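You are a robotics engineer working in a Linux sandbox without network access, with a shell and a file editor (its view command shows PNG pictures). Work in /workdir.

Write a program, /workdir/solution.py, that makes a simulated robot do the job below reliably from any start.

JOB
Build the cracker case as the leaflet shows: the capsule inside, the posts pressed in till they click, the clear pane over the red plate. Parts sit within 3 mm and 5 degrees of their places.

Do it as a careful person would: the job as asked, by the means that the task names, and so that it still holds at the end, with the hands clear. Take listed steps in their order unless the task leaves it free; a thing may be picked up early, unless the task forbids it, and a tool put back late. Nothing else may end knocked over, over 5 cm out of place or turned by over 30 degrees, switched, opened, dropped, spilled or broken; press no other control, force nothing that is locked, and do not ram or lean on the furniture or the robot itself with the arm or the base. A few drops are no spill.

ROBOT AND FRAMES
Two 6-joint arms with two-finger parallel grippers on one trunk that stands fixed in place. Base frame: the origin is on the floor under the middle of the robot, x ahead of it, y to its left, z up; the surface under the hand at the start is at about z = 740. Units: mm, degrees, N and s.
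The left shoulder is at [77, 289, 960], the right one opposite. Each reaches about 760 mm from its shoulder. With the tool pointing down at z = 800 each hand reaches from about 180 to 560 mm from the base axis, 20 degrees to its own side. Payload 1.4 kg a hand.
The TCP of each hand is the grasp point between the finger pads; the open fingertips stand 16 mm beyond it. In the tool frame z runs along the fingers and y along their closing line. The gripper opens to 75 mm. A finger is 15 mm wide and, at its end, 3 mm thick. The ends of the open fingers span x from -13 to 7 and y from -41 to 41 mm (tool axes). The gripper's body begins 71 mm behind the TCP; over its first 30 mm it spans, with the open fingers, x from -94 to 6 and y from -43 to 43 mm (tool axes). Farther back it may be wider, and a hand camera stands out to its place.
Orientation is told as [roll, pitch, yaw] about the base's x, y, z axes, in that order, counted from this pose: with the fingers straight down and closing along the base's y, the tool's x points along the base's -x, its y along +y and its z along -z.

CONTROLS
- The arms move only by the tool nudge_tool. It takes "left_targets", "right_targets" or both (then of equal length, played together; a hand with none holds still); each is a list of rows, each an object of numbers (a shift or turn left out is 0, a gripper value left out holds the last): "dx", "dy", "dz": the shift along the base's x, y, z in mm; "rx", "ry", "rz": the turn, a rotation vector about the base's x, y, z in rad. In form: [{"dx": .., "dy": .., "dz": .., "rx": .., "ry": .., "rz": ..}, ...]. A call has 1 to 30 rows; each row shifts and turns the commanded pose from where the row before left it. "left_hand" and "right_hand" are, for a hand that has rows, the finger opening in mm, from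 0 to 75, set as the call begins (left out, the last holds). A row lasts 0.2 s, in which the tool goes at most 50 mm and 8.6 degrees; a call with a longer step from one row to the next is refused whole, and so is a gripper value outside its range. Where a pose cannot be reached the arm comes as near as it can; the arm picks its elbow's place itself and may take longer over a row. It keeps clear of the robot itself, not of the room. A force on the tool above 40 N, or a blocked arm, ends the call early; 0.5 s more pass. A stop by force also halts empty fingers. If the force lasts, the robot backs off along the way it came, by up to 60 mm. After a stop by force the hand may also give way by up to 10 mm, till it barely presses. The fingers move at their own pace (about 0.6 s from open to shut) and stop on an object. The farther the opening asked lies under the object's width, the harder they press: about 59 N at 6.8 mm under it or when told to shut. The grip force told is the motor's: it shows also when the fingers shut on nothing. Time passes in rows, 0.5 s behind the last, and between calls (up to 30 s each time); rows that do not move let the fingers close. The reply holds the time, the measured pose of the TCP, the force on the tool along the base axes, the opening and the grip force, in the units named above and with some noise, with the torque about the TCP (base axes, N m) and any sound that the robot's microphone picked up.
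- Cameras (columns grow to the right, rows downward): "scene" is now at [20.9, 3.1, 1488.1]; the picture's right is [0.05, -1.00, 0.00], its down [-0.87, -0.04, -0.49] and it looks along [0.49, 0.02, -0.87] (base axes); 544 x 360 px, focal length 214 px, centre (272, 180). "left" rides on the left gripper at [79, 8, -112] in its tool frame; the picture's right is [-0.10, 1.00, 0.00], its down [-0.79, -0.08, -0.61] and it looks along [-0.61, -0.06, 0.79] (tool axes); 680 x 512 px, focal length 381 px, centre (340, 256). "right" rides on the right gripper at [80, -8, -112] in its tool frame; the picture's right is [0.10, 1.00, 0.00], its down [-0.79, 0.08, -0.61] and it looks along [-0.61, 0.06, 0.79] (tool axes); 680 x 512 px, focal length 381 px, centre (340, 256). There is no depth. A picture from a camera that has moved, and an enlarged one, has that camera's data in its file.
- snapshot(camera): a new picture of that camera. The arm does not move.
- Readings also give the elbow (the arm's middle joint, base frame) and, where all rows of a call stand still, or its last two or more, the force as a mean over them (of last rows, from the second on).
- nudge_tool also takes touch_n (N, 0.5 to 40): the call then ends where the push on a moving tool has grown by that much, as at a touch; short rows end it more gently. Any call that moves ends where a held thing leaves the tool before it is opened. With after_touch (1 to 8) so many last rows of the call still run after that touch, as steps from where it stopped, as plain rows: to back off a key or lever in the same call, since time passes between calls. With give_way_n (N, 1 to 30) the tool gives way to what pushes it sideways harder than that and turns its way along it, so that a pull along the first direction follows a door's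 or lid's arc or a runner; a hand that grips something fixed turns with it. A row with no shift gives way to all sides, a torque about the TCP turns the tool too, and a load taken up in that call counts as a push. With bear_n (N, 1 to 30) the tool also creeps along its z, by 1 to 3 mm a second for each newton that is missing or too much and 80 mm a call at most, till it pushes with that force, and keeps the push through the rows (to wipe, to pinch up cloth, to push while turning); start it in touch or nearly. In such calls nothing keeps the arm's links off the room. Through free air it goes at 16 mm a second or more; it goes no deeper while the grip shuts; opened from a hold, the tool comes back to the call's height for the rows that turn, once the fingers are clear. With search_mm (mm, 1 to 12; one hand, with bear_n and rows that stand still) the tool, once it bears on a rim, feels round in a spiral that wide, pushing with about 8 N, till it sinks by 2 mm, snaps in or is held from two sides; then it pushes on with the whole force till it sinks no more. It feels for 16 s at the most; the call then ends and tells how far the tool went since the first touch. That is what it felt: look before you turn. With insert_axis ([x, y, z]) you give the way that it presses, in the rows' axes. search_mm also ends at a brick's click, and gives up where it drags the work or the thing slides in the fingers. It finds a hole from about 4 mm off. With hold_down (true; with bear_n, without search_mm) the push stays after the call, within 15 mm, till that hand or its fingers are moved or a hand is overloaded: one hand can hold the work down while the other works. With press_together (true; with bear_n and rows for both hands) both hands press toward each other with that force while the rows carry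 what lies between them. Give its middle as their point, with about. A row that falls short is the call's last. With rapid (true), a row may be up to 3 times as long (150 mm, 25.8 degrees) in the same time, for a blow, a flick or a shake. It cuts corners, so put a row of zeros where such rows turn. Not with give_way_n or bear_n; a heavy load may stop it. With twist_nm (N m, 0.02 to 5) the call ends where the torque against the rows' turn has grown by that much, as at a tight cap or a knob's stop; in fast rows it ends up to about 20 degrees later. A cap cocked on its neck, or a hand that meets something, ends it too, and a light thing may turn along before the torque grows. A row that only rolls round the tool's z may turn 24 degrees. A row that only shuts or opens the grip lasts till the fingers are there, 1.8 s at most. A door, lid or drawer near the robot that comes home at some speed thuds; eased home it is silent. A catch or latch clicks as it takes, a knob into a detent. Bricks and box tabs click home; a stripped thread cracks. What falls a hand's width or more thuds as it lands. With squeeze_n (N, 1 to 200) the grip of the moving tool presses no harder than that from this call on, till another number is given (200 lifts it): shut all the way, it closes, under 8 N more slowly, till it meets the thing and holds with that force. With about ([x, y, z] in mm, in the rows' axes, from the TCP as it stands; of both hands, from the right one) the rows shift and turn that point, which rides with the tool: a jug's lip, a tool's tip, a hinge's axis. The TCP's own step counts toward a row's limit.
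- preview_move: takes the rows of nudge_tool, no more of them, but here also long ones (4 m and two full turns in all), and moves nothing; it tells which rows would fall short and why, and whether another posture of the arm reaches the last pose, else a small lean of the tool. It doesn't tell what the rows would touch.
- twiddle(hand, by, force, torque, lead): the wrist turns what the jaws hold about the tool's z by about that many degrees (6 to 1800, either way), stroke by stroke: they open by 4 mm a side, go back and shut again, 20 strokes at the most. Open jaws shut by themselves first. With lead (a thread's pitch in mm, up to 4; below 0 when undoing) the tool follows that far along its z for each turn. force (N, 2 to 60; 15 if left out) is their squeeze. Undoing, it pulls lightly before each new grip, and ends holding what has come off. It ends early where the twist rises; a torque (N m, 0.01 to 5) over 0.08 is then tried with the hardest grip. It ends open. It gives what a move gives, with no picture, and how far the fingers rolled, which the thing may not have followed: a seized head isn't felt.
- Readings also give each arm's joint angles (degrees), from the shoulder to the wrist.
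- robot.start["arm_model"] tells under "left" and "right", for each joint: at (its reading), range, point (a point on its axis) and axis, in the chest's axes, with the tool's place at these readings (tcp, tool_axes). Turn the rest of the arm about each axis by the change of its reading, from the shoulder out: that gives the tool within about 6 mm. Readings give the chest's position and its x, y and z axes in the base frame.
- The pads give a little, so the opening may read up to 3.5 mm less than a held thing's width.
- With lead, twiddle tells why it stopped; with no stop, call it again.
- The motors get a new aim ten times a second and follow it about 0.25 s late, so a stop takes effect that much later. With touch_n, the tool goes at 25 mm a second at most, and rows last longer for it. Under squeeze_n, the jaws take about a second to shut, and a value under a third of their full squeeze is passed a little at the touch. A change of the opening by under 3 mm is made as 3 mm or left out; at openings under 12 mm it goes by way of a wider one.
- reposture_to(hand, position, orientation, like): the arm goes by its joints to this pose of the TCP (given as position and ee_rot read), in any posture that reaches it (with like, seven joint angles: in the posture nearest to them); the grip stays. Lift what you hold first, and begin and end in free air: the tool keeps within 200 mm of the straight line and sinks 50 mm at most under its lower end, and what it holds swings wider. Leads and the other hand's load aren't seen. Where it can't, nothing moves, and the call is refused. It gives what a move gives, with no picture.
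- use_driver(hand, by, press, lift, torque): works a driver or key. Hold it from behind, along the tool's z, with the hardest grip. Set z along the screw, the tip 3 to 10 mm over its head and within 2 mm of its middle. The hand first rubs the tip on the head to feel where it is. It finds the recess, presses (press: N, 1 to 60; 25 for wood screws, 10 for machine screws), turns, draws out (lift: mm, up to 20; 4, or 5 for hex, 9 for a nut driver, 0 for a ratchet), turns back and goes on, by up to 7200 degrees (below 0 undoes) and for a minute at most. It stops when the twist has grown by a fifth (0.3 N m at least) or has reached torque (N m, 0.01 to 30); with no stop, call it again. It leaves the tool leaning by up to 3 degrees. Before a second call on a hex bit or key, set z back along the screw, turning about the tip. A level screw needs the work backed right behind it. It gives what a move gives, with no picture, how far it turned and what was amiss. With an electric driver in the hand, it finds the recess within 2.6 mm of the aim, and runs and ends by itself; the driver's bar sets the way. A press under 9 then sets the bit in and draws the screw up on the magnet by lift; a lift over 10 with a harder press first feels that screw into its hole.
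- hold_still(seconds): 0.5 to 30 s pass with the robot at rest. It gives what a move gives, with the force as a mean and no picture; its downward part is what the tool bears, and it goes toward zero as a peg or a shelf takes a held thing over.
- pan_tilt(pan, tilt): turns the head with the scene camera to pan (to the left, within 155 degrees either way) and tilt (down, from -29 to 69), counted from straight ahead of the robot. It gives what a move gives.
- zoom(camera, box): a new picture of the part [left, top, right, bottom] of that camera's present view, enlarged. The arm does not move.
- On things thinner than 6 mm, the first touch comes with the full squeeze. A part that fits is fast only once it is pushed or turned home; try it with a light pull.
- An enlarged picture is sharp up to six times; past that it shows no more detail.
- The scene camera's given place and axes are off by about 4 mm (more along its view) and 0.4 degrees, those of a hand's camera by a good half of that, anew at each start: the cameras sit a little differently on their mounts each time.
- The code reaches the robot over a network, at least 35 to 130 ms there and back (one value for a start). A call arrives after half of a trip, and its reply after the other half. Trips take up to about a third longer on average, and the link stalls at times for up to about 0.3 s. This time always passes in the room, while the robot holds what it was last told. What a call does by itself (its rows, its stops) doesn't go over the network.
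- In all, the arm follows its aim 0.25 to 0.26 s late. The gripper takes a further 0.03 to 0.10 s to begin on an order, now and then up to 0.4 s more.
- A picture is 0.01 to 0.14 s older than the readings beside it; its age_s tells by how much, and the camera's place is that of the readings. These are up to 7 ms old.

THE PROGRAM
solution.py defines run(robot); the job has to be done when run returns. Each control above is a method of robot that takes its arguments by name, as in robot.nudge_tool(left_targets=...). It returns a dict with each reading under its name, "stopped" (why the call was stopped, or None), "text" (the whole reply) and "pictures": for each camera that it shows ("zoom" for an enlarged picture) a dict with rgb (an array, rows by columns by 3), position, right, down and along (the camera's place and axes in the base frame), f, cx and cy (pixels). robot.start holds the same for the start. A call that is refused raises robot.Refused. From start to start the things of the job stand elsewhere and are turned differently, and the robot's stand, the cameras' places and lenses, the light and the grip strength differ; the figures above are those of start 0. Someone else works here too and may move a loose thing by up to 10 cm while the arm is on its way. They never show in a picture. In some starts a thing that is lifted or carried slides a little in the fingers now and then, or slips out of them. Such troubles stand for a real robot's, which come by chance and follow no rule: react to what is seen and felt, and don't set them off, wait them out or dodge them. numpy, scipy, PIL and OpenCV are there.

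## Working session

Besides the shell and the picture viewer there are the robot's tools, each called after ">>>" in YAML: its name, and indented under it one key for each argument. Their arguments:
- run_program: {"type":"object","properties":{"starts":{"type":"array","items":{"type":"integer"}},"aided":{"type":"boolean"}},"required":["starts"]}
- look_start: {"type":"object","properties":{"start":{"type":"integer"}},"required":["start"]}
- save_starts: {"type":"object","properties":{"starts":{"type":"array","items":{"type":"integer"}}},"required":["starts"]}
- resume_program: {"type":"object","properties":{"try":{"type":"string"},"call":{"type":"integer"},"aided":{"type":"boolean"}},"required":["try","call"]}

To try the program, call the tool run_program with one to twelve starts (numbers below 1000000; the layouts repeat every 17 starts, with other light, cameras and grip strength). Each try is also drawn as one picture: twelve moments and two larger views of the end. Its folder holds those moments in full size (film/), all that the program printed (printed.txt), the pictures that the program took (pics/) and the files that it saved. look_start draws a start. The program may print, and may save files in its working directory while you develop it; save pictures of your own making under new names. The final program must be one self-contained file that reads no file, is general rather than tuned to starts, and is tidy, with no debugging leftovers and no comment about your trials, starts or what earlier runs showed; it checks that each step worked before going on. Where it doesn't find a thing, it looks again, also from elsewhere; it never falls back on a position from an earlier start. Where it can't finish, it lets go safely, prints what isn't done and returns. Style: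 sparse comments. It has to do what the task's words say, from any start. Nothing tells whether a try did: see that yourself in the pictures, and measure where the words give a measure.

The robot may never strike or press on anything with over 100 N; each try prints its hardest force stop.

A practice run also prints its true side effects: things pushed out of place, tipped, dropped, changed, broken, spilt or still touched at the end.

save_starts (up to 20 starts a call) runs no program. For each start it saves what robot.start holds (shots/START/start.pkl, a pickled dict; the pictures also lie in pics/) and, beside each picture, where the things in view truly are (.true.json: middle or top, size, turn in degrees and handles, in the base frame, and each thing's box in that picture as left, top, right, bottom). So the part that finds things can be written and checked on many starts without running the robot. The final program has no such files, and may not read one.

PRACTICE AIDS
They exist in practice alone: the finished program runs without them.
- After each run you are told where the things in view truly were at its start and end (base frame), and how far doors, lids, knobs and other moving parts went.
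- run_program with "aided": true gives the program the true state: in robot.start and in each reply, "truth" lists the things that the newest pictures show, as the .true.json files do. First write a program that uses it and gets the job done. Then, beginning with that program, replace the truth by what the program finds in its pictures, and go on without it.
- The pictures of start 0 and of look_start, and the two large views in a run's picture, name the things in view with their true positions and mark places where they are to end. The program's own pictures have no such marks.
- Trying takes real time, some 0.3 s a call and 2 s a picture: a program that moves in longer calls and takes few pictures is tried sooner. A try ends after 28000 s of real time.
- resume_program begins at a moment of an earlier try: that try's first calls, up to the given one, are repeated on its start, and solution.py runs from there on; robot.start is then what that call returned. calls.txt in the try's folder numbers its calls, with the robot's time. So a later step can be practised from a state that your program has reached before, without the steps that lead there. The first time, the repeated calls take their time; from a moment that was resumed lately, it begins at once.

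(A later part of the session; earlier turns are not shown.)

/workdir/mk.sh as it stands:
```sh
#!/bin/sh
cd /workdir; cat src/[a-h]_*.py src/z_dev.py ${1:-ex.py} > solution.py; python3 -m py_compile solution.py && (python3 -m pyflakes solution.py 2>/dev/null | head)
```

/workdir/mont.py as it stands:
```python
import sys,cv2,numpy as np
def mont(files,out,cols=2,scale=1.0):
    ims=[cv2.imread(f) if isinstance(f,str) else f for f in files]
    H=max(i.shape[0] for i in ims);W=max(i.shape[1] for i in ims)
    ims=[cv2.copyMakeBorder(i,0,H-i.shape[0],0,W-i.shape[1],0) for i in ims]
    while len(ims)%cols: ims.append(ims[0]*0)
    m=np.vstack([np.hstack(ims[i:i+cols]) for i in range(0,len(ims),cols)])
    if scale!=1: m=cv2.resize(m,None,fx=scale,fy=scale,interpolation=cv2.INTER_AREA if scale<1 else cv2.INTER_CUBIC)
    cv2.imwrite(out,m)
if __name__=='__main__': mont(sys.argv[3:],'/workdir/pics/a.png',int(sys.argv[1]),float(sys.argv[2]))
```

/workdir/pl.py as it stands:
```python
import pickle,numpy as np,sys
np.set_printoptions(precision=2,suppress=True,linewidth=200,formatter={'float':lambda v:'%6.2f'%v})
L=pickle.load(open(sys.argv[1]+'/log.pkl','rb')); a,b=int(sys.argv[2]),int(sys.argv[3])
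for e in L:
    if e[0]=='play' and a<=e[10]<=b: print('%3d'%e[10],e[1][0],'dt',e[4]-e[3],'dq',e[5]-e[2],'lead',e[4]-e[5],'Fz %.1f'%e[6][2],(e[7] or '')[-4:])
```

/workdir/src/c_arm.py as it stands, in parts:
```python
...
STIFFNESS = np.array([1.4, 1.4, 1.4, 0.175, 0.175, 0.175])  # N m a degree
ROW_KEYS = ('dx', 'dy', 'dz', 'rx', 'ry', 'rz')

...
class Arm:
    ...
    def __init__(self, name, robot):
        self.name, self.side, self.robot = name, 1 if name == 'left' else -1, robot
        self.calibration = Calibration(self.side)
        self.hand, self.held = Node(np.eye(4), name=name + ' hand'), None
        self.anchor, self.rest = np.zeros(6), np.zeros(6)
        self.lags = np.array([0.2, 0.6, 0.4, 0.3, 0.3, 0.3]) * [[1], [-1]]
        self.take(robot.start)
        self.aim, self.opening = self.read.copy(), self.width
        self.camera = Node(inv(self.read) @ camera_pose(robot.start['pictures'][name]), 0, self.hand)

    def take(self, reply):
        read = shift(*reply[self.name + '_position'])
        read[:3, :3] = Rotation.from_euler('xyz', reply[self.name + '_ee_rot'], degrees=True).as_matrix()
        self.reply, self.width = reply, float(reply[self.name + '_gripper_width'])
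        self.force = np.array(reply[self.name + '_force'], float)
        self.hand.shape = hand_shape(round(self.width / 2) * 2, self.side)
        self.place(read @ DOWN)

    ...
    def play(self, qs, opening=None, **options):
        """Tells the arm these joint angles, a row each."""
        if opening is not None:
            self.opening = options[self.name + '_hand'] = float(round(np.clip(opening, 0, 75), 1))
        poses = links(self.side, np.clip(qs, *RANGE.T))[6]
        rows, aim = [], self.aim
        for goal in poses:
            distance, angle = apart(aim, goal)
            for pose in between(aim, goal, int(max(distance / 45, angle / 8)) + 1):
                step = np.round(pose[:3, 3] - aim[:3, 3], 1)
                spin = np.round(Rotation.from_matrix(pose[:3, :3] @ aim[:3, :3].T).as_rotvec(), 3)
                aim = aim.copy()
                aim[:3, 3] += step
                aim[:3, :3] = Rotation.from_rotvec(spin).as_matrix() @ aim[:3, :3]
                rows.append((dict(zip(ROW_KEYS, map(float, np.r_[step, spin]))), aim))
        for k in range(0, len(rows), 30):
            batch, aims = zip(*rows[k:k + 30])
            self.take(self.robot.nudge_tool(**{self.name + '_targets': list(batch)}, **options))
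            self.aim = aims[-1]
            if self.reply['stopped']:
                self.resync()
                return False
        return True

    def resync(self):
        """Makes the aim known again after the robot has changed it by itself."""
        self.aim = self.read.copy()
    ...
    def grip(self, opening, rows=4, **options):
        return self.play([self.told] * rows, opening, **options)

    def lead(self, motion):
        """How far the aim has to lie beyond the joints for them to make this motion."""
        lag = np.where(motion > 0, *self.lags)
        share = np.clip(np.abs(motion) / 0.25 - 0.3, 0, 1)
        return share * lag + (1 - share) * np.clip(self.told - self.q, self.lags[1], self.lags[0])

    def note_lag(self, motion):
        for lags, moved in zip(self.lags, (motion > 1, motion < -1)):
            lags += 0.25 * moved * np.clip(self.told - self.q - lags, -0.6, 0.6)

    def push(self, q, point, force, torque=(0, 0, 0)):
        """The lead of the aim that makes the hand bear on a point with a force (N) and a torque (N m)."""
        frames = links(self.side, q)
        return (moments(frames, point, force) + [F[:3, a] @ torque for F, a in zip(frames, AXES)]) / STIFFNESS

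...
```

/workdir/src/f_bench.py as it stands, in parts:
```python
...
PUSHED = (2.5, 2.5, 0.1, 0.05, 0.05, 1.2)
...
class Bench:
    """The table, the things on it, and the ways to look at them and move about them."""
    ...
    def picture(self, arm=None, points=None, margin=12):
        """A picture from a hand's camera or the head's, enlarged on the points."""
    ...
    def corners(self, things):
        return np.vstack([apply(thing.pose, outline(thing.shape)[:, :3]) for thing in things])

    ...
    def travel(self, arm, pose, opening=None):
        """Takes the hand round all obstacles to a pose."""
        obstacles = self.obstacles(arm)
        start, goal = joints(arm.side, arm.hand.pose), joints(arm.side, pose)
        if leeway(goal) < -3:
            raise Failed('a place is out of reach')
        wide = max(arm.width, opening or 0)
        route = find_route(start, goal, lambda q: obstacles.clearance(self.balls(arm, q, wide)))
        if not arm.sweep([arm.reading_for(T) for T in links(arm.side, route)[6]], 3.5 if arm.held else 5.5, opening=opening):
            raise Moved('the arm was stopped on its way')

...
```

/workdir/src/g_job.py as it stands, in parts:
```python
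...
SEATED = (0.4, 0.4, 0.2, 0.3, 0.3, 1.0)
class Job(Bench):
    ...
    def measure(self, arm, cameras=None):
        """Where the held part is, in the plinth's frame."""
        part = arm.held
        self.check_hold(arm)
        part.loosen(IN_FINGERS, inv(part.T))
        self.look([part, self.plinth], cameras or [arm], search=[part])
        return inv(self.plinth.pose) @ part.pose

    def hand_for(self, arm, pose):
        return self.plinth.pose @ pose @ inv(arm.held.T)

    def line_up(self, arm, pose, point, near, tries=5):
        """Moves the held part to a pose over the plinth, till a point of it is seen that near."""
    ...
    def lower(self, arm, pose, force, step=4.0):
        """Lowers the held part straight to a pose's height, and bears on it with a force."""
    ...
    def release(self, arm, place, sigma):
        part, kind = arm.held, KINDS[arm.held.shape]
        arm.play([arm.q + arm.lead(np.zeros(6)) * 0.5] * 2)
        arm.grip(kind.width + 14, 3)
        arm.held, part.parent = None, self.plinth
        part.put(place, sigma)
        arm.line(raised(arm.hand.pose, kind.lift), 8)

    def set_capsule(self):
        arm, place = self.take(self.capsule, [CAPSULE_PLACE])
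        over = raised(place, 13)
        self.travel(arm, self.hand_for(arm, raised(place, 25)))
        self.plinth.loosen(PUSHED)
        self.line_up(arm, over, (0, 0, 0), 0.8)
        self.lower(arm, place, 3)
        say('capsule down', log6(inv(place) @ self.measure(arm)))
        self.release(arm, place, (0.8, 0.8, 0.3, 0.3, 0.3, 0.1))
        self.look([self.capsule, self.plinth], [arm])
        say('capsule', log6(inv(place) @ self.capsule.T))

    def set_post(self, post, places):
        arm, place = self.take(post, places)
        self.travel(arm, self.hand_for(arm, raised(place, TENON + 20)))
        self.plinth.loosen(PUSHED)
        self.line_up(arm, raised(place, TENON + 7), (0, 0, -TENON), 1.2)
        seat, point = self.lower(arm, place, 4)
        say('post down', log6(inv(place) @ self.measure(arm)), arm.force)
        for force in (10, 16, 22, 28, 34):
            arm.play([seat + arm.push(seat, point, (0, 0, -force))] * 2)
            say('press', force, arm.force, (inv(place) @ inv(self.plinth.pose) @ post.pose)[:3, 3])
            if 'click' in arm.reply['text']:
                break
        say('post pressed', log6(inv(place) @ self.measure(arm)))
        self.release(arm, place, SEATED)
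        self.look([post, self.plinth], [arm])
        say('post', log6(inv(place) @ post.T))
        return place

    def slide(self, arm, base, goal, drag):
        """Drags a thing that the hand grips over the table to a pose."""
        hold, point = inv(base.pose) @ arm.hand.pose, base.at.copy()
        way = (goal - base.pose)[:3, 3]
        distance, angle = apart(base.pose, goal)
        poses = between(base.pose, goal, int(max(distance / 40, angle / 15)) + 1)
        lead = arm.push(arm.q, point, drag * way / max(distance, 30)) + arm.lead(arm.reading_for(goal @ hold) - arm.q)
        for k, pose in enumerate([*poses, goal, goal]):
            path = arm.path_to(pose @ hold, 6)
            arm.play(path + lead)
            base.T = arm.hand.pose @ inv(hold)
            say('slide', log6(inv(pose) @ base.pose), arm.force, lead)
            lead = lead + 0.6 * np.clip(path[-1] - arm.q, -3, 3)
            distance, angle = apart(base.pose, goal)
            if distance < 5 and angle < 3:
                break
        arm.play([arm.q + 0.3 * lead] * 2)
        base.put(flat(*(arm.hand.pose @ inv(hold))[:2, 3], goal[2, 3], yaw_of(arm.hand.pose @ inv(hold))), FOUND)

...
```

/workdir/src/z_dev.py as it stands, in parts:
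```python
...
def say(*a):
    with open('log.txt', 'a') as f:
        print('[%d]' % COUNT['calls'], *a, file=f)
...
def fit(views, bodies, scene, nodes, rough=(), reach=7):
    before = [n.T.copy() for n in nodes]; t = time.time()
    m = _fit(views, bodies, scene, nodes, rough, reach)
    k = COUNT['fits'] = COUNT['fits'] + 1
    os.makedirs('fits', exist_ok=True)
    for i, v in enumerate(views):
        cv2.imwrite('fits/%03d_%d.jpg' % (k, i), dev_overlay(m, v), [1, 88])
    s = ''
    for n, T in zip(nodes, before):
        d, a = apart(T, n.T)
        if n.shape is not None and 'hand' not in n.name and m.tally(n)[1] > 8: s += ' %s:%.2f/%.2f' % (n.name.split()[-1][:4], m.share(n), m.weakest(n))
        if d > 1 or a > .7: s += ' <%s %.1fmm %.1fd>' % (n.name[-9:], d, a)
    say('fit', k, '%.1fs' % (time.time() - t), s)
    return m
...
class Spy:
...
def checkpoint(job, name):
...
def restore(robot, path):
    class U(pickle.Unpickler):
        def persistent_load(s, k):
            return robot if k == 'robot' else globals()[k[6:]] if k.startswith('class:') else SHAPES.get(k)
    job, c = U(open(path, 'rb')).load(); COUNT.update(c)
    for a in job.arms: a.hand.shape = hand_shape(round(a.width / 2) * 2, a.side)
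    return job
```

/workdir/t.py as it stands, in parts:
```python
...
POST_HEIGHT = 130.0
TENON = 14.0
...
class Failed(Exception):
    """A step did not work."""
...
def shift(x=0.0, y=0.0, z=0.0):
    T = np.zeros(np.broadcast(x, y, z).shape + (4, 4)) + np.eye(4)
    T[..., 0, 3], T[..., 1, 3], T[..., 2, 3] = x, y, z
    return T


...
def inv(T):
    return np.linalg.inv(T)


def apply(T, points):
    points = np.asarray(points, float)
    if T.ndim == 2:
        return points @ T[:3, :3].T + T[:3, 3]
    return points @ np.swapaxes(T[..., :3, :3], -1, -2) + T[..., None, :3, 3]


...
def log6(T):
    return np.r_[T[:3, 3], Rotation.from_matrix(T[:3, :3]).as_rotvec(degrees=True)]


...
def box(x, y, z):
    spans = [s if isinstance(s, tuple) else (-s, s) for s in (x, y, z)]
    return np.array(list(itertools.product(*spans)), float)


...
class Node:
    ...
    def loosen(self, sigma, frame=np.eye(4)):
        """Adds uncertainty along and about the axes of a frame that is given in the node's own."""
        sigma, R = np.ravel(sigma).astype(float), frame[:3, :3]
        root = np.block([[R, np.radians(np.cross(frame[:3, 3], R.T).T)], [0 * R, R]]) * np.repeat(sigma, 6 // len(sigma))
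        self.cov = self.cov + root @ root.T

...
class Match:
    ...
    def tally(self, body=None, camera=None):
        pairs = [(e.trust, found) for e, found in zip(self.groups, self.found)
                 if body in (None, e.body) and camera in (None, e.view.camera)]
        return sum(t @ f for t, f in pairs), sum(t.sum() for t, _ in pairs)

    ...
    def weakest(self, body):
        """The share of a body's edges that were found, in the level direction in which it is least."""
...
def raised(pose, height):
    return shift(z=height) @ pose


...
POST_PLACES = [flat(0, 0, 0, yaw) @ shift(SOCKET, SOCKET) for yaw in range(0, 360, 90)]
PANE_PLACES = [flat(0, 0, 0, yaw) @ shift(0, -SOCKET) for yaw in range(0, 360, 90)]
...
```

View /workdir/pics/a.png

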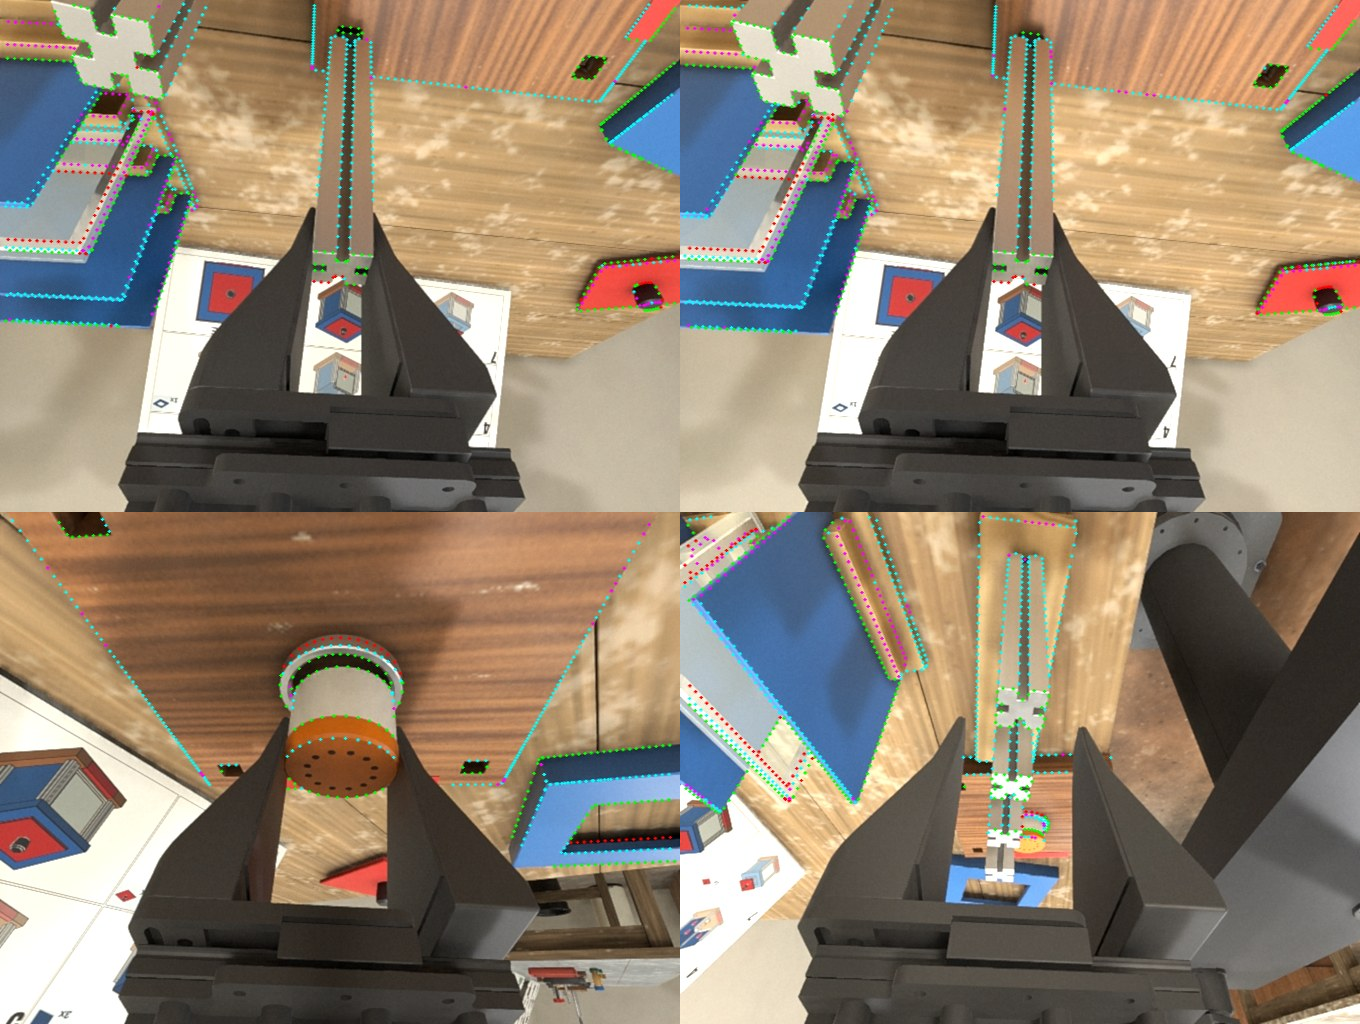

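```bash
cd /workdir; cat > ed.py <<'E'
def sub(path, old, new, count=1):
    path='/workdir/src/'+path
    s=open(path).read(); assert old in s, (path, old); open(path,'w').write(s.replace(old,new,count))
def cut(path, start, end, new):
    path='/workdir/src/'+path
    s=open(path).read(); i=s.index(start); j=s.index(end,i+1) if end else len(s); open(path,'w').write(s[:i]+new+s[j:])
E
python3 - <<'E'
from ed import *
cut('c_arm.py', "    def lead(self, motion)", "    def push(", '''    def lead(self, motion):
        """How far the aim has to lie beyond the joints for them to make this motion against their friction."""
        share, way = np.clip(np.abs(motion) / 0.2 - 0.25, 0, 1), np.sign(motion)
        usual = self.bias + FRICTION * way
        now = np.clip(self.told - self.q, self.bias - FRICTION - 0.9, self.bias + FRICTION + 0.9)
        near = now + share * 0.8 * FRICTION * (way - self.way)
        far = np.clip(np.abs(motion).max() / 6 - 0.2, 0, 1) * share
        return far * usual + (1 - far) * near

    def note_lag(self, motion):
        self.bias += 0.3 * (np.abs(motion) > 1) * np.clip(self.told - self.q - self.bias - FRICTION * np.sign(motion), -0.6, 0.6)

''')
sub('c_arm.py', "        self.lags = np.array([0.2, 0.6, 0.4, 0.3, 0.3, 0.3]) * [[1], [-1]]\n", "        self.bias, self.way = np.zeros(6), np.zeros(6)\n")
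sub('c_arm.py', "ROW_KEYS =", "FRICTION = np.array([0.2, 0.6, 0.4, 0.3, 0.25, 0.3])  # degrees of lag\nROW_KEYS =")
sub('c_arm.py', """        rows, aim = [], self.aim
""", """        rows, aim, q, told = [], self.aim, self.q, self.told
""")
sub('c_arm.py', """                return False
        return True
""", """                return False
        moved = self.q - q
        self.way = np.clip(self.way + (self.told - told - moved) / FRICTION * (np.abs(moved) < 0.4) + moved / 0.2, -1, 1)
        return True
""")
sub('f_bench.py', "3.5 if arm.held else 5.5", "5.0 if arm.held else 6.5")
cut('g_job.py', "    def set_post(", "    def slide(", '''    def enter(self, arm, place, depth, near, force):
        """Lines the held part up over a hole and lowers it till it has gone in."""
        part, point = arm.held, (0, 0, arm.held.shape.corners[:, 2].min())
        self.travel(arm, self.hand_for(arm, raised(place, depth + 20)))
        self.plinth.loosen(PUSHED)
        for aside in ((0, 0), (0, 0), (1.5, 0), (-1.5, 0), (0, 1.5), (0, -1.5)):
            self.line_up(arm, shift(*aside, depth + 6) @ place, point, near)
            seat = self.lower(arm, place, force)
            height = (inv(self.plinth.pose) @ part.pose)[2, 3] - place[2, 3]
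            say('entered', height, arm.force)
            if height < depth - 3.5:
                return seat
            self.measure(arm)
            arm.line(raised(arm.hand.pose, 3), free=False)
            arm.line(self.hand_for(arm, raised(place, depth + 8)))
        raise Failed(part.name + ' does not go in')

    def set_post(self, post, places):
        arm, place = self.take(post, places)
        seat, point = self.enter(arm, place, TENON, 1.2, 4)
        for force in (17, 23, 29, 34):
            arm.play(seat + np.linspace(force - 6, force, 2)[:, None] * arm.push(seat, point, (0, 0, -1)))
            say('press', force, arm.force, (inv(place) @ inv(self.plinth.pose) @ post.pose)[:3, 3])
            if 'snap' in arm.reply['text']:
                break
        self.release(arm, place, SEATED)
        self.look([post, self.plinth], [arm])
        say('post', log6(inv(place) @ post.T))
        return place

''')
cut('g_job.py', "        over = raised(place, 13)", "        self.release(arm, place, (0.8", "        self.enter(arm, place, 7, 1.0, 2)\n")
sub('g_job.py', "arm.play([arm.q + arm.lead(np.zeros(6)) * 0.5] * 2)\n        arm.grip(kind.width + 14, 3)",
 "arm.play([arm.q + arm.bias] * 2)\n        arm.grip(kind.width + 14, 3)")
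s=open('src/z_dev.py').read()
s=s.replace("""m.tally(n)[1] > 8: s += ' %s:%.2f/%.2f' % (n.name.split()[-1][:4], m.share(n), m.weakest(n))""","""m.tally(n)[1] > 8 and (n in SUBJ or m.weakest(n) < .35): s += ' %s:%.2f/%.2f' % (n.name[-9:].split()[-1][:4], m.share(n), m.weakest(n))""")
s=s.replace("if d > 1 or a > .7:","if (d > 1 or a > .7) and (n in SUBJ or 'hand' in n.name or d > 4):")
s+='''
SUBJ = []
_look = Bench.look
def look(self, subjects, *a, **k):
    SUBJ[:] = subjects
    return _look(self, subjects, *a, **k)
Bench.look = look
def resumed(robot, table):
    """table: list of checkpoint paths; picks the one whose folder's calls.txt time matches"""
    t = robot.start['time_s']
    for p in table:
        n = int(p.split('ck_')[1].split('_')[0])
        line = [l.split() for l in open('/workdir/runs/' + p.split('/')[0] + '/calls.txt') if l.split()[0] == str(n)][0]
        if abs(float(line[1]) - t) < 0.25:
            j = restore(robot, '/workdir/runs/' + p)
            for a in j.arms:
                for k, v in dict(bias=np.zeros(6), way=np.zeros(6)).items(): a.__dict__.setdefault(k, v)
            return j
    raise RuntimeError('no checkpoint for %s' % t)
'''
open('src/z_dev.py','w').write(s)
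E
cat > ex.py <<'E'

def run(robot):
    robot=Spy(robot)
    j=resumed(robot,['012_start11/ck_35_plinth.pkl']); L,R=j.arms
    places=list(POST_PLACES)
    for post in j.posts:
        p=j.set_post(post,places)
        places=[q for q in places if np.linalg.norm((q-p)[:3,3])>1]
        checkpoint(j,'post')
    pane=j.panes[0]
    arm,place=j.take(pane,PANE_PLACES[1:2],[R])
    j.travel(arm,j.hand_for(arm,raised(place,POST_HEIGHT+14)))
    j.line_up(arm,raised(place,POST_HEIGHT+8),(0,0,0),1.5,3)
    j.place=place
    checkpoint(j,'pane')
    for s in (-1,1):
        j.picture(None,apply(pane.pose,box(14,14,(-20,15))+(60*s,0,0)),2)
        j.picture(R,apply(pane.pose,box(14,14,(-20,15))+(60*s,0,0)),2)
E
./mk.sh; tail -3 runs/012_start11/calls.txt; grep '^35 ' runs/012_start11/calls.txt
```

```text
53 78.9 s nudge_tool
54 79.9 s nudge_tool
55 79.9 s snapshot
35 44.1 s snapshot
```

>>> resume_program:
  try: "012_start11"
  call: 35

```text
start 11: the program crashed; ended at 203 s after 97 calls; force stops 0; side effects: cc side1 is still touched; picture: runs/013_start11/film.png
truly, at the start (base frame, mm): case plinth middle [351.0, 48.0, 755.0], turned -166.0 degrees; blue pane middle [543.0, -225.0, 814.0], turned -104.0 degrees; blue pane middle [411.0, -193.0, 814.0], turned -104.0 degrees; blue pane middle [499.0, -214.0, 814.0], turned -104.0 degrees; clear pane middle [455.0, -204.0, 814.0], turned -104.0 degrees; drying capsule middle [550.0, -36.0, 756.0], turned -137.0 degrees; top frame middle [388.0, 282.0, 750.0], turned -93.0 degrees; case lid middle [581.0, 298.0, 758.0], turned -74.0 degrees; slotted post middle [299.0, -116.0, 820.0], turned -89.0 degrees; slotted post middle [300.0, -168.0, 820.0], turned -89.0 degrees; slotted post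 middle [301.0, -220.0, 820.0], turned -89.0 degrees; slotted post middle [302.0, -272.0, 820.0], turned -89.0 degrees; white cracker box left lid wing middle [285.0, -517.0, 741.0], turned to 0.0 degrees (shut 90.0, open 0.0); white cracker box lid flap middle [395.0, -424.0, 741.0], turned to 0.0 degrees (shut 90.0, open 0.0); white cracker box lid middle [395.0, -520.0, 741.0], turned to 0.0 degrees (shut 90.0, open 0.0); white cracker box left back ear middle [275.0, -621.0, 741.0], turned to 0.0 degrees (shut 90.0, open 0.0)
truly, at the end (base frame, mm): case plinth middle [351.0, 48.0, 755.0], turned -166.0 degrees; blue pane middle [281.0, 28.0, 974.0], turned -76.0 degrees; blue pane middle [499.0, -214.0, 814.0], turned -104.0 degrees; clear pane middle [455.0, -204.0, 814.0], turned -104.0 degrees; top frame middle [388.0, 282.0, 750.0], turned -93.0 degrees; case lid middle [581.0, 298.0, 758.0], turned -74.0 degrees; slotted post middle [402.0, 132.0, 822.0], turned 14.0 degrees; slotted post middle [436.0, -4.0, 822.0], turned -166.0 degrees; slotted post middle [267.0, 98.0, 822.0], turned -76.0 degrees; slotted post middle [300.0, -38.0, 822.0], turned 14.0 degrees; post holder middle [300.0, -193.0, 751.0], turned -89.0 degrees; pane holder middle [477.0, -209.0, 757.0], turned -104.0 degrees
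truly, parts that move: white cracker box left lid wing turns from 90 (shut) to 0 (open) degrees: 0 at the start, 0 to 0 on the way, 0 at the end; white cracker box lid flap turns from 90 (shut) to 0 (open) degrees: 0 at the start, 0 to 0 on the way, 0 at the end; white cracker box lid turns from 90 (shut) to 0 (open) degrees: 0 at the start, 0 to 0 on the way, 0 at the end; white cracker box left back ear turns from 90 (shut) to 0 (open) degrees: 0 at the start, 0 to 0 on the way, 0 at the end
Traceback (most recent call last):
  File "solution.py", line 1535, in run
    j.line_up(arm,raised(place,POST_HEIGHT+8),(0,0,0),1.5,3)
    ~~~~~~~~~^^^^^^^^^^^^^^^^^^^^^^^^^^^^^^^^^^^^^^^^^^^^^^^
  File "solution.py", line 1321, in line_up
    off = inv(pose) @ self.measure(arm)
                      ~~~~~~~~~~~~^^^^^
  File "solution.py", line 1312, in measure
    self.look([part, self.plinth], cameras or [arm], search=[part])
    ~~~~~~~~~^^^^^^^^^^^^^^^^^^^^^^^^^^^^^^^^^^^^^^^^^^^^^^^^^^^^^^
  File "solution.py", line 1509, in look
    return _look(self, subjects, *a, **k)
  File "solution.py", line 1162, in look
    raise Moved(missing[0].name + ' is not seen where it was')
<run_path>.Moved: the plinth is not seen where it was
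```

```bash
cd /workdir; cut -c1-200 runs/013_start11/log.txt; f=$(ls runs/013_start11/fits/*|tail -2); p=$(ls runs/013_start11/pics/*.png|tail -2); python3 mont.py 2 1.0 $f $p
```

```text
[35] take a post right cost 0.6 tilt 12 [  0.   0. 118.] place [70. 70.  0.  0.  0.  0.]
[37] fit 11 0.2s  post:0.92/0.90 pane:0.50/0.34 <ight hand 4.1mm 1.4d>
[38] at grasp [ 0.6 -1.4  0.6  0.3  0.1 -0.1]
[39] width 19.4
[43] fit 12 0.4s  plin:0.83/0.81 <he plinth 1.7mm 0.1d> post:0.83/0.80 <a post 2.2mm 0.6d> <ight hand 1.4mm 0.4d>
[43] line_up [ 7.   0.1 15.5] [-0.3 -0.3 -1.1] inhand [  -2.1    0.6  115.3 -178.8   -0.4   18.1]
[45] fit 13 0.4s  plin:0.80/0.79 post:0.86/0.84 pane:0.58/0.28 <ight hand 1.8mm 0.3d>
[45] line_up [-1.  -1.6  1.3] [-0.   0.2  0.1] inhand [  -2.2    0.6  115.3 -178.8   -0.3   18.2]
[47] fit 14 0.4s  plin:0.84/0.80 post:0.84/0.81
[47] line_up [-0.3  0.1 -1.2] [0.1 0.3 0.1] inhand [  -2.3    0.6  115.1 -178.8   -0.3   18. ]
[48] entered 1.9057820058386596 [0.9 0.8 8.2]
[49]   * nudge_tool None ['heard: snap']
[49] press 17 [-1.9 -0.4 17.7] [ 1.6  1.5 -0.5]
[53] fit 15 0.4s  plin:0.83/0.79 post:0.98/0.98
[53] post [-0.3  0.1  0.1  0.2 -0.1  0.4]
[53] == checkpoint post sim 74 real 75
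[53] take a post right cost 0.6 tilt 20 [  0.   0. 118.] place [ 70. -70.   0.  -0.  -0. -90.]
[55] fit 16 0.4s  post:0.97/0.97 <ight hand 3.1mm 0.7d>
[57] at grasp [-0.2  0.8 -1.2 -0.1 -0.2  0. ]
[58] width 19.6
[61] fit 17 0.2s  plin:0.94/0.91 <he plinth 1.3mm 0.3d> post:0.91/0.87 <a post 3.5mm 1.3d> <ight hand 4.6mm 1.1d>
[61] line_up [-5.   0.2 14.8] [-1.4  0.9 -0.2] inhand [  2.5  -1.  117.9   0.4 159.9   1.8]
[63] fit 18 0.2s  plin:0.89/0.86 post:0.90/0.92 <ight hand 1.9mm 0.2d>
[63] line_up [-1.8  3.9 -1.2] [0.1 0.3 0.1] inhand [  3.3  -0.9 117.5   0.4 160.2   1.8]
[65] fit 19 0.2s  plin:0.94/0.93 post:0.88/0.87
[65] line_up [-0.1 -0.  -0.4] [ 0.  -0.2 -0.1] inhand [  3.6  -0.9 117.3   0.6 160.2   1.7]
[66] entered 1.28648757235851 [0.2 2.4 7.6]
[67]   * nudge_tool None ['heard: snap']
[67] press 17 [-2.1 -2.8 15. ] [-3.2  1.  -1.8]
[71] fit 20 0.1s  plin:0.93/0.94 post:0.94/0.94 <ight hand 1.5mm 0.2d>
[71] post [ 0.1  0.2  0.1 -0.2  0.1 -0.1]
[71] == checkpoint post sim 104 real 119
[71] take a post right cost 0.5 tilt 20 [  0.   0. 118.] place [-70.  70.   0.   0.   0. 180.]
[73] fit 21 0.4s  post:0.96/0.97 <ight hand 1.6mm 0.2d>
[74] at grasp [-0.8 -1.2 -0.9  0.   0.   0. ]
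[75] width 19.4
[78] fit 22 0.2s  plin:0.94/0.93 hold:0.47/0.32 post:0.75/0.66 <a post 1.5mm 0.7d> <ight hand 2.0mm 0.4d>
[78] line_up [-5.1 -2.3 14.4] [ 0.1 -0.2 -0.2] inhand [  2.3  -0.5 119.7  -0.5 160.7   0.1]
[80] fit 23 0.2s  plin:0.96/0.97 post:0.78/0.83 pane:0.30/0.32
[80] line_up [4.5 2.3 0.8] [ 0.2 -0.6  0.1] inhand [  2.5  -0.5 119.6  -0.3 160.7   0. ]
[82] fit 24 0.2s  plin:0.96/0.96 hold:0.45/0.32 post:0.79/0.84 pane:0.27/0.28
[82] line_up [-1.9 -1.1 -5.4] [-0.3  0.4  0.2] inhand [  2.5  -0.5 119.6  -0.3 160.7   0. ]
[84] fit 25 0.2s  plin:0.97/0.97 hold:0.52/0.35 post:0.79/0.78 pane:0.30/0.31 <ight hand 1.1mm 0.1d>
[84] line_up [0.6 0.8 3.2] [ 0.1 -0.3 -0.3] inhand [  2.5  -0.5 119.6  -0.3 160.6   0. ]
[85] entered 12.6063632755762 [-1.2 -0.2  9.8]
[86] fit 26 0.2s  plin:0.93/0.91 post:0.79/0.81 pane:0.29/0.30 <ight hand 2.3mm 0.2d>
[89] fit 27 0.2s  plin:0.93/0.90 post:0.77/0.73 pane:0.26/0.28 <ight hand 1.4mm 0.0d>
[89] line_up [ 2.6  2.2 -4.6] [ 0.1 -0.1 -0. ] inhand [  2.5  -0.5 119.6  -0.3 160.7   0.1]
[91] fit 28 0.2s  plin:0.96/0.97 post:0.80/0.82 pane:0.30/0.32
[91] line_up [-2.5 -0.2 -4.7] [-0.1  0.6  0.3] inhand [  2.6  -0.5 119.5  -0.2 160.7   0.1]
[93] fit 29 0.2s  plin:0.94/0.94 post:0.79/0.84 pane:0.25/0.25
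[93] line_up [-5.1 -2.  -4.6] [-0.4  0.9  0.1] inhand [  2.7  -0.6 119.5  -0.2 160.7   0.1]
[95] fit 30 0.2s  plin:0.96/0.97 hold:0.45/0.30 post:0.80/0.85 pane:0.29/0.31
[95] line_up [-0.2 -1.4 -1.4] [-0.2  0.2 -0.1] inhand [  2.5  -0.6 119.7  -0.2 160.6   0. ]
[96] entered 0.9991885423025906 [1.  1.3 5.1]
[97]   * nudge_tool None ['heard: snap']
[97] press 17 [-0.1  1.3 17. ] [-3.6 -0.6 -2.4]
[101] fit 31 0.2s  plin:0.94/0.95 hold:0.46/0.29 post:0.96/0.96 pane:0.32/0.33 <ight hand 1.2mm 0.2d>
[101] post [ 0.1 -0.2  0.  -0.2 -0.1 -0.1]
[101] == checkpoint post sim 141 real 194
[101] take a post left cost 0.4 tilt 20 [  0.   0. 118.] place [-70. -70.   0.   0.   0.  -0.]
[104] fit 32 0.2s  post:0.96/0.96 <left hand 10.1mm 2.3d>
[106] fit 33 0.3s  post:0.94/0.92 pane:0.41/0.32 <left hand 2.7mm 0.2d>
[107] at grasp [-0.7 -0.1 -0.8  0.2  0.1  0.1]
[108] width 19.4
[112] fit 34 0.2s  plin:0.93/0.96 <he plinth 2.4mm 0.3d> post:0.89/0.87 <a post 0.8mm 1.2d> <left hand 7.2mm 1.2d>
[112] line_up [-0.1  1.  21. ] [ 2.4 -0.4  0.1] inhand [ -0.4   1.9 118.8 176.4  -1.4 -31.2]
[114] fit 35 0.2s  plin:0.92/0.94 post:0.89/0.85 <left hand 2.3mm 0.2d>
[114] line_up [-0.1 -2.  -5.9] [-0.2 -0.6 -0.3] inhand [ -0.4   1.8 118.9 176.4  -0.9 -31.3]
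[116] fit 36 0.2s  plin:0.91/0.88 post:0.88/0.79 <left hand 1.0mm 0.1d>
[116] line_up [ 2.4 -2.7 -3. ] [-0.7 -0.4 -0.2] inhand [ -0.5   1.8 118.8 176.4  -0.6 -31.2]
[118] fit 37 0.2s  plin:0.89/0.86 post:0.87/0.86
[118] line_up [ 0.   0.1 -0.2] [-0.1  0.   0.2] inhand [ -0.4   1.8 118.9 176.4  -0.7 -31.3]
[119] entered -0.22066571581717653 [ 0.5 -1.3  4.6]
[120]   * nudge_tool None ['heard: snap']
[120] press 17 [-1.2  1.1 16.7] [ 2.5  0.3 -3.1]
[124] fit 38 0.2s  plin:0.85/0.86 post:0.96/0.97
[124] post [-0.  -0.  -0.1  0.2  0.  -0.3]
[124] == checkpoint post sim 183 real 253
[124] take a blue pane right cost 1.8 tilt 32 [  0.   0. 120.] place [70. -0.  0.  0.  0. 90.]
[127] fit 39 0.5s  hold:0.35/0.35 pane:0.95/0.76 <ight hand 2.5mm 0.5d>
[128] at grasp [-0.1 -0.1  0.4  0.4 -0.1 -0.2]
[129] width 2.3
[132] fit 40 0.2s  pane:0.94/0.75 <ight hand 1.4mm 0.1d>
```

View /workdir/pics/a.png

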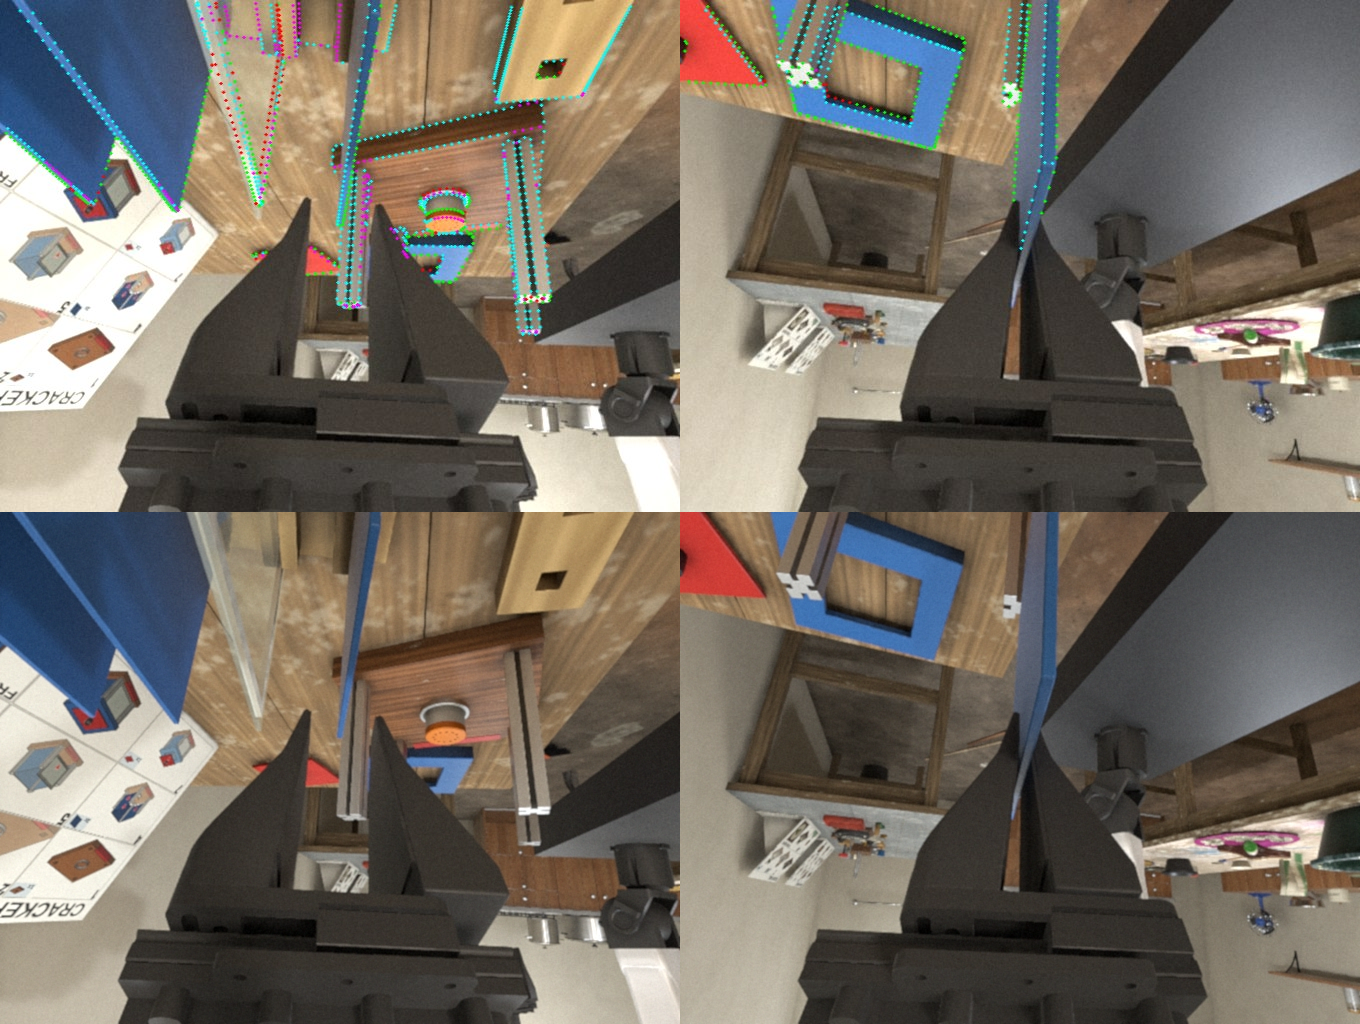

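```bash
cd /workdir; python3 pl.py runs/013_start11 41 120 | grep post | cut -c1-175
```

```text
 42 r dt [ 42.52  23.17 -23.26 -11.29   6.03  60.83] dq [ 42.58  22.61 -23.63 -10.36   6.00  60.44] lead [  0.12   0.25  -0.49  -0.53  -0.17   0.35] Fz -1.0 post
 44 r dt [ -0.54   2.09   1.68  -3.15  -0.37   1.33] dq [ -0.32   1.67   1.13  -3.30  -0.34   1.26] lead [ -0.07   0.59   0.16  -0.37  -0.30   0.39] Fz 0.5 post
 46 r dt [ -0.20   0.02   0.27  -0.07   0.19   0.11] dq [ -0.07  -0.07   0.70  -0.48  -0.12   0.02] lead [ -0.15   0.59  -0.18   0.08  -0.09   0.40] Fz 0.1 post
 48 r dt [ -0.01   2.27   3.65  -4.29  -0.19  -0.02] dq [ -0.01   1.41   2.10  -3.18  -0.05   0.02] lead [ -0.13   1.38   1.47  -1.03  -0.37   0.29] Fz 8.2 post
 49 r dt [  0.02   3.09   2.18  -0.05  -0.70  -0.00] dq [  0.02   0.14   0.40  -0.32   0.03   0.05] lead [ -0.13   4.33   3.24  -0.75  -1.09   0.24] Fz 17.7 post
 50 r dt [  0.14  -4.30  -3.40   0.70   1.08  -0.23] dq [  0.06  -0.25  -0.16   0.15   0.02  -0.23] lead [ -0.05   0.28  -0.00  -0.20  -0.04   0.24] Fz 0.6 post
 51 r dt [  0.00   0.00   0.00   0.00   0.00   0.00] dq [ -0.05   0.03  -0.02  -0.02   0.01   0.04] lead [ -0.01   0.24   0.02  -0.19  -0.05   0.19] Fz 0.9 post
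 59 r dt [ -0.11  -3.46  -8.02  11.05   0.07   0.17] dq [ -0.18  -3.21  -7.65  10.78  -0.01   0.04] lead [ -0.14  -0.55  -0.72   0.42   0.32   0.40] Fz -2.2 post
 60 r dt [ 47.19  39.70 -45.67  -3.66  -6.71 -35.68] dq [ 46.88  38.61 -46.06  -3.01  -6.42 -35.02] lead [  0.16   0.53  -0.33  -0.22   0.02  -0.25] Fz -0.8 post
 62 r dt [ -1.02   1.90   1.01  -1.86   2.19   0.94] dq [ -0.62   1.66   1.24  -2.08   1.40   0.35] lead [ -0.31   0.65  -0.31  -0.22   0.67   0.42] Fz 0.0 post
 64 r dt [ -0.30   0.35  -1.43   0.33   0.16   0.15] dq [ -0.47   0.17  -0.30  -0.37   0.16   0.14] lead [ -0.22   0.73  -1.24   0.37   0.58   0.52] Fz -1.4 post
 66 r dt [  0.01   2.02   4.80  -3.74  -0.52   0.13] dq [ -0.32   0.86   2.83  -3.44   0.29   0.37] lead [ -0.03   1.73   1.02  -0.14  -0.28   0.39] Fz 7.6 post
 67 r dt [  0.00   3.95   2.51   1.71  -1.61   0.33] dq [  0.21   0.22   0.30  -0.07  -0.27   0.11] lead [ -0.23   5.45   3.23   1.64  -1.62   0.61] Fz 15.0 post
 68 r dt [  0.24  -5.46  -3.65  -1.53   1.71  -0.58] dq [ -0.05  -0.24  -0.18  -0.09   0.21  -0.09] lead [  0.06   0.22  -0.24   0.21  -0.12   0.12] Fz 0.7 post
 69 r dt [  0.00   0.00   0.00   0.00   0.00   0.00] dq [ -0.03  -0.00   0.05  -0.07  -0.02  -0.07] lead [  0.08   0.23  -0.29   0.28  -0.10   0.19] Fz 0.4 post
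 76 r dt [ -0.07  -4.01  -8.66  11.28   0.03   0.07] dq [ -0.02  -3.46  -7.41  10.58  -0.01   0.01] lead [ -0.20  -0.31  -0.79   0.38   0.42   0.34] Fz -1.7 post
 77 r dt [ 13.51  42.30 -52.10   0.96 -26.87 -88.26] dq [ 13.24  41.59 -52.38   2.01 -26.48 -87.79] lead [  0.07   0.40  -0.51  -0.67   0.03  -0.13] Fz -1.3 post
 79 r dt [ -0.01   2.03  -0.08  -2.18   0.10   0.46] dq [  0.07   2.19  -0.50  -2.08  -0.03   0.14] lead [ -0.01   0.28  -0.21  -0.62   0.04   0.14] Fz -1.2 post
 81 r dt [ -0.09  -1.28   1.26   0.76   0.09   0.00] dq [ -0.15  -0.14   1.39  -0.16  -0.01   0.02] lead [  0.03  -1.09   0.07   0.17   0.07   0.08] Fz -1.1 post
 83 r dt [ -0.02  -0.30  -1.33   0.58  -0.00  -0.59] dq [ -0.11  -0.53  -0.85   0.71  -0.08  -0.37] lead [  0.08  -0.86  -0.35   0.05   0.12  -0.12] Fz -2.5 post
 85 r dt [  0.02   3.13   5.48  -4.58   0.05   0.03] dq [  0.04  -0.68   3.57  -3.60   0.10  -0.07] lead [  0.05   2.92   1.68  -0.99  -0.02  -0.06] Fz 9.8 post
 87 r dt [  0.00  -1.52  -2.05   1.12   0.00  -0.00] dq [  0.10   0.26  -0.67   0.60  -0.16  -0.06] lead [ -0.04   1.10   0.46  -0.57   0.13  -0.04] Fz 2.1 post
 88 r dt [ -0.35   1.35  -3.30   3.37   0.39   0.79] dq [ -0.19   1.60  -2.82   2.16   0.13   0.33] lead [ -0.20   0.85  -0.01   0.65   0.39   0.41] Fz -0.2 post
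 90 r dt [ -0.13  -1.64   0.42   0.76   0.05   0.12] dq [ -0.14  -0.30   0.31   0.70   0.16   0.21] lead [ -0.19  -0.55   0.29   0.62   0.17   0.30] Fz 0.0 post
 92 r dt [ -0.01  -0.58  -0.08  -0.02  -0.57  -0.72] dq [  0.01  -0.09   0.08   0.51  -0.31  -0.31] lead [ -0.18  -1.12   0.29   0.01  -0.22  -0.17] Fz -0.8 post
 94 r dt [ -0.01  -0.41  -0.80  -0.87  -0.07  -0.03] dq [ -0.07  -0.40   0.04  -0.50  -0.28  -0.11] lead [ -0.12  -1.22  -0.33  -0.47  -0.06  -0.10] Fz -1.4 post
 96 r dt [  0.01   3.15   4.85  -3.24   0.02   0.04] dq [  0.12   0.18   3.74  -3.91   0.07  -0.24] lead [ -0.21   1.72   0.86   0.22  -0.17   0.12] Fz 5.1 post
 97 r dt [  0.01   4.23   2.51   2.13  -0.08   0.01] dq [  0.05   0.29   0.25  -0.13   0.07  -0.01] lead [ -0.25   5.66   3.13   2.48  -0.32   0.14] Fz 17.0 post
 98 r dt [  0.27  -5.63  -3.27  -2.40   0.43  -0.13] dq [  0.10  -0.13  -0.49   0.31  -0.05  -0.05] lead [ -0.08   0.16   0.35  -0.23   0.15   0.06] Fz -0.9 post
 99 r dt [  0.00   0.00   0.00   0.00   0.00   0.00] dq [ -0.03  -0.09   0.12  -0.12  -0.06  -0.05] lead [ -0.05   0.25   0.23  -0.12   0.21   0.11] Fz -0.5 post
109 l dt [ -0.03  -1.87  -9.84  10.45  -0.03  -0.02] dq [ -0.03  -0.40  -8.24   9.45  -0.00  -0.13] lead [  0.17  -1.07  -0.69   0.15  -0.14  -0.10] Fz -3.4 post
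111 l dt [ 31.57 -21.74  35.19  -9.79  22.75  68.42] dq [ 31.58 -23.21  34.18  -9.17  22.31  68.00] lead [  0.15   0.39   0.32  -0.47   0.30   0.32] Fz 0.2 post
113 l dt [ -1.93   3.42   1.36  -2.48   2.36   0.85] dq [ -1.46   3.28   1.63  -2.91   1.94   0.76] lead [ -0.34   0.53   0.10  -0.13   0.69   0.48] Fz 0.8 post
115 l dt [ -0.49  -1.78  -0.87   1.08   0.47   0.70] dq [ -0.51  -0.34  -0.30   0.88   0.52   0.60] lead [ -0.32  -0.92  -0.42   0.01   0.57   0.54] Fz -0.7 post
117 l dt [  0.28  -0.50   0.02  -0.79  -0.51   0.10] dq [  0.03  -0.29  -0.12  -0.21  -0.08   0.45] lead [ -0.06  -1.11  -0.24  -0.61   0.02   0.15] Fz -1.4 post
119 l dt [  0.01   3.54   4.37  -3.63  -0.50   0.12] dq [  0.02   0.92   3.53  -4.65  -0.18  -0.00] lead [ -0.01   1.56   0.57   0.40  -0.41   0.28] Fz 4.6 post
120 l dt [  0.01   3.24   2.44   1.53  -1.58   0.37] dq [  0.09   0.38   0.10  -0.06  -0.30   0.20] lead [ -0.09   4.42   2.91   1.99  -1.69   0.44] Fz 16.7 post
```

```bash
cd /workdir; ls runs/012_start0/pics/*.png | tr '\n' ' '; python3 - <<'E'
import cv2,glob
from mont import mont
fs=sorted(glob.glob('runs/012_start0/pics/*right.png'))
print(len(fs))
a=cv2.imread(fs[-3])[60:330,0:200]; b=cv2.imread('runs/012_start0/fits/022_0.jpg')[60:330,0:200]
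c=cv2.imread(fs[13])[100:370,0:200]; d=cv2.imread('runs/012_start0/fits/014_0.jpg')[100:370,0:200]
mont([a,b,c,d],'pics/a.png',4,2.0)
E
```

```text
runs/012_start0/pics/000_left.png runs/012_start0/pics/000_right.png runs/012_start0/pics/000_scene.png runs/012_start0/pics/007_scene.png runs/012_start0/pics/008_zoom.png runs/012_start0/pics/009_zoom.png runs/012_start0/pics/010_zoom.png runs/012_start0/pics/011_zoom.png runs/012_start0/pics/015_right.png runs/012_start0/pics/017_right.png runs/012_start0/pics/025_right.png runs/012_start0/pics/027_right.png runs/012_start0/pics/030_right.png runs/012_start0/pics/032_right.png runs/012_start0/pics/034_right.png runs/012_start0/pics/039_right.png runs/012_start0/pics/042_right.png runs/012_start0/pics/057_right.png runs/012_start0/pics/060_right.png runs/012_start0/pics/062_right.png runs/012_start0/pics/071_right.png runs/012_start0/pics/073_right.png runs/012_start0/pics/076_right.png runs/012_start0/pics/078_right.png runs/012_start0/pics/085_right.png runs/012_start0/pics/090_right.png runs/012_start0/pics/093_right.png runs/012_start0/pics/101_right.png runs/012_start0/pics/104_right.png runs/012_start0/pics/106_right.png runs/012_start0/pics/113_right.png 24
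```

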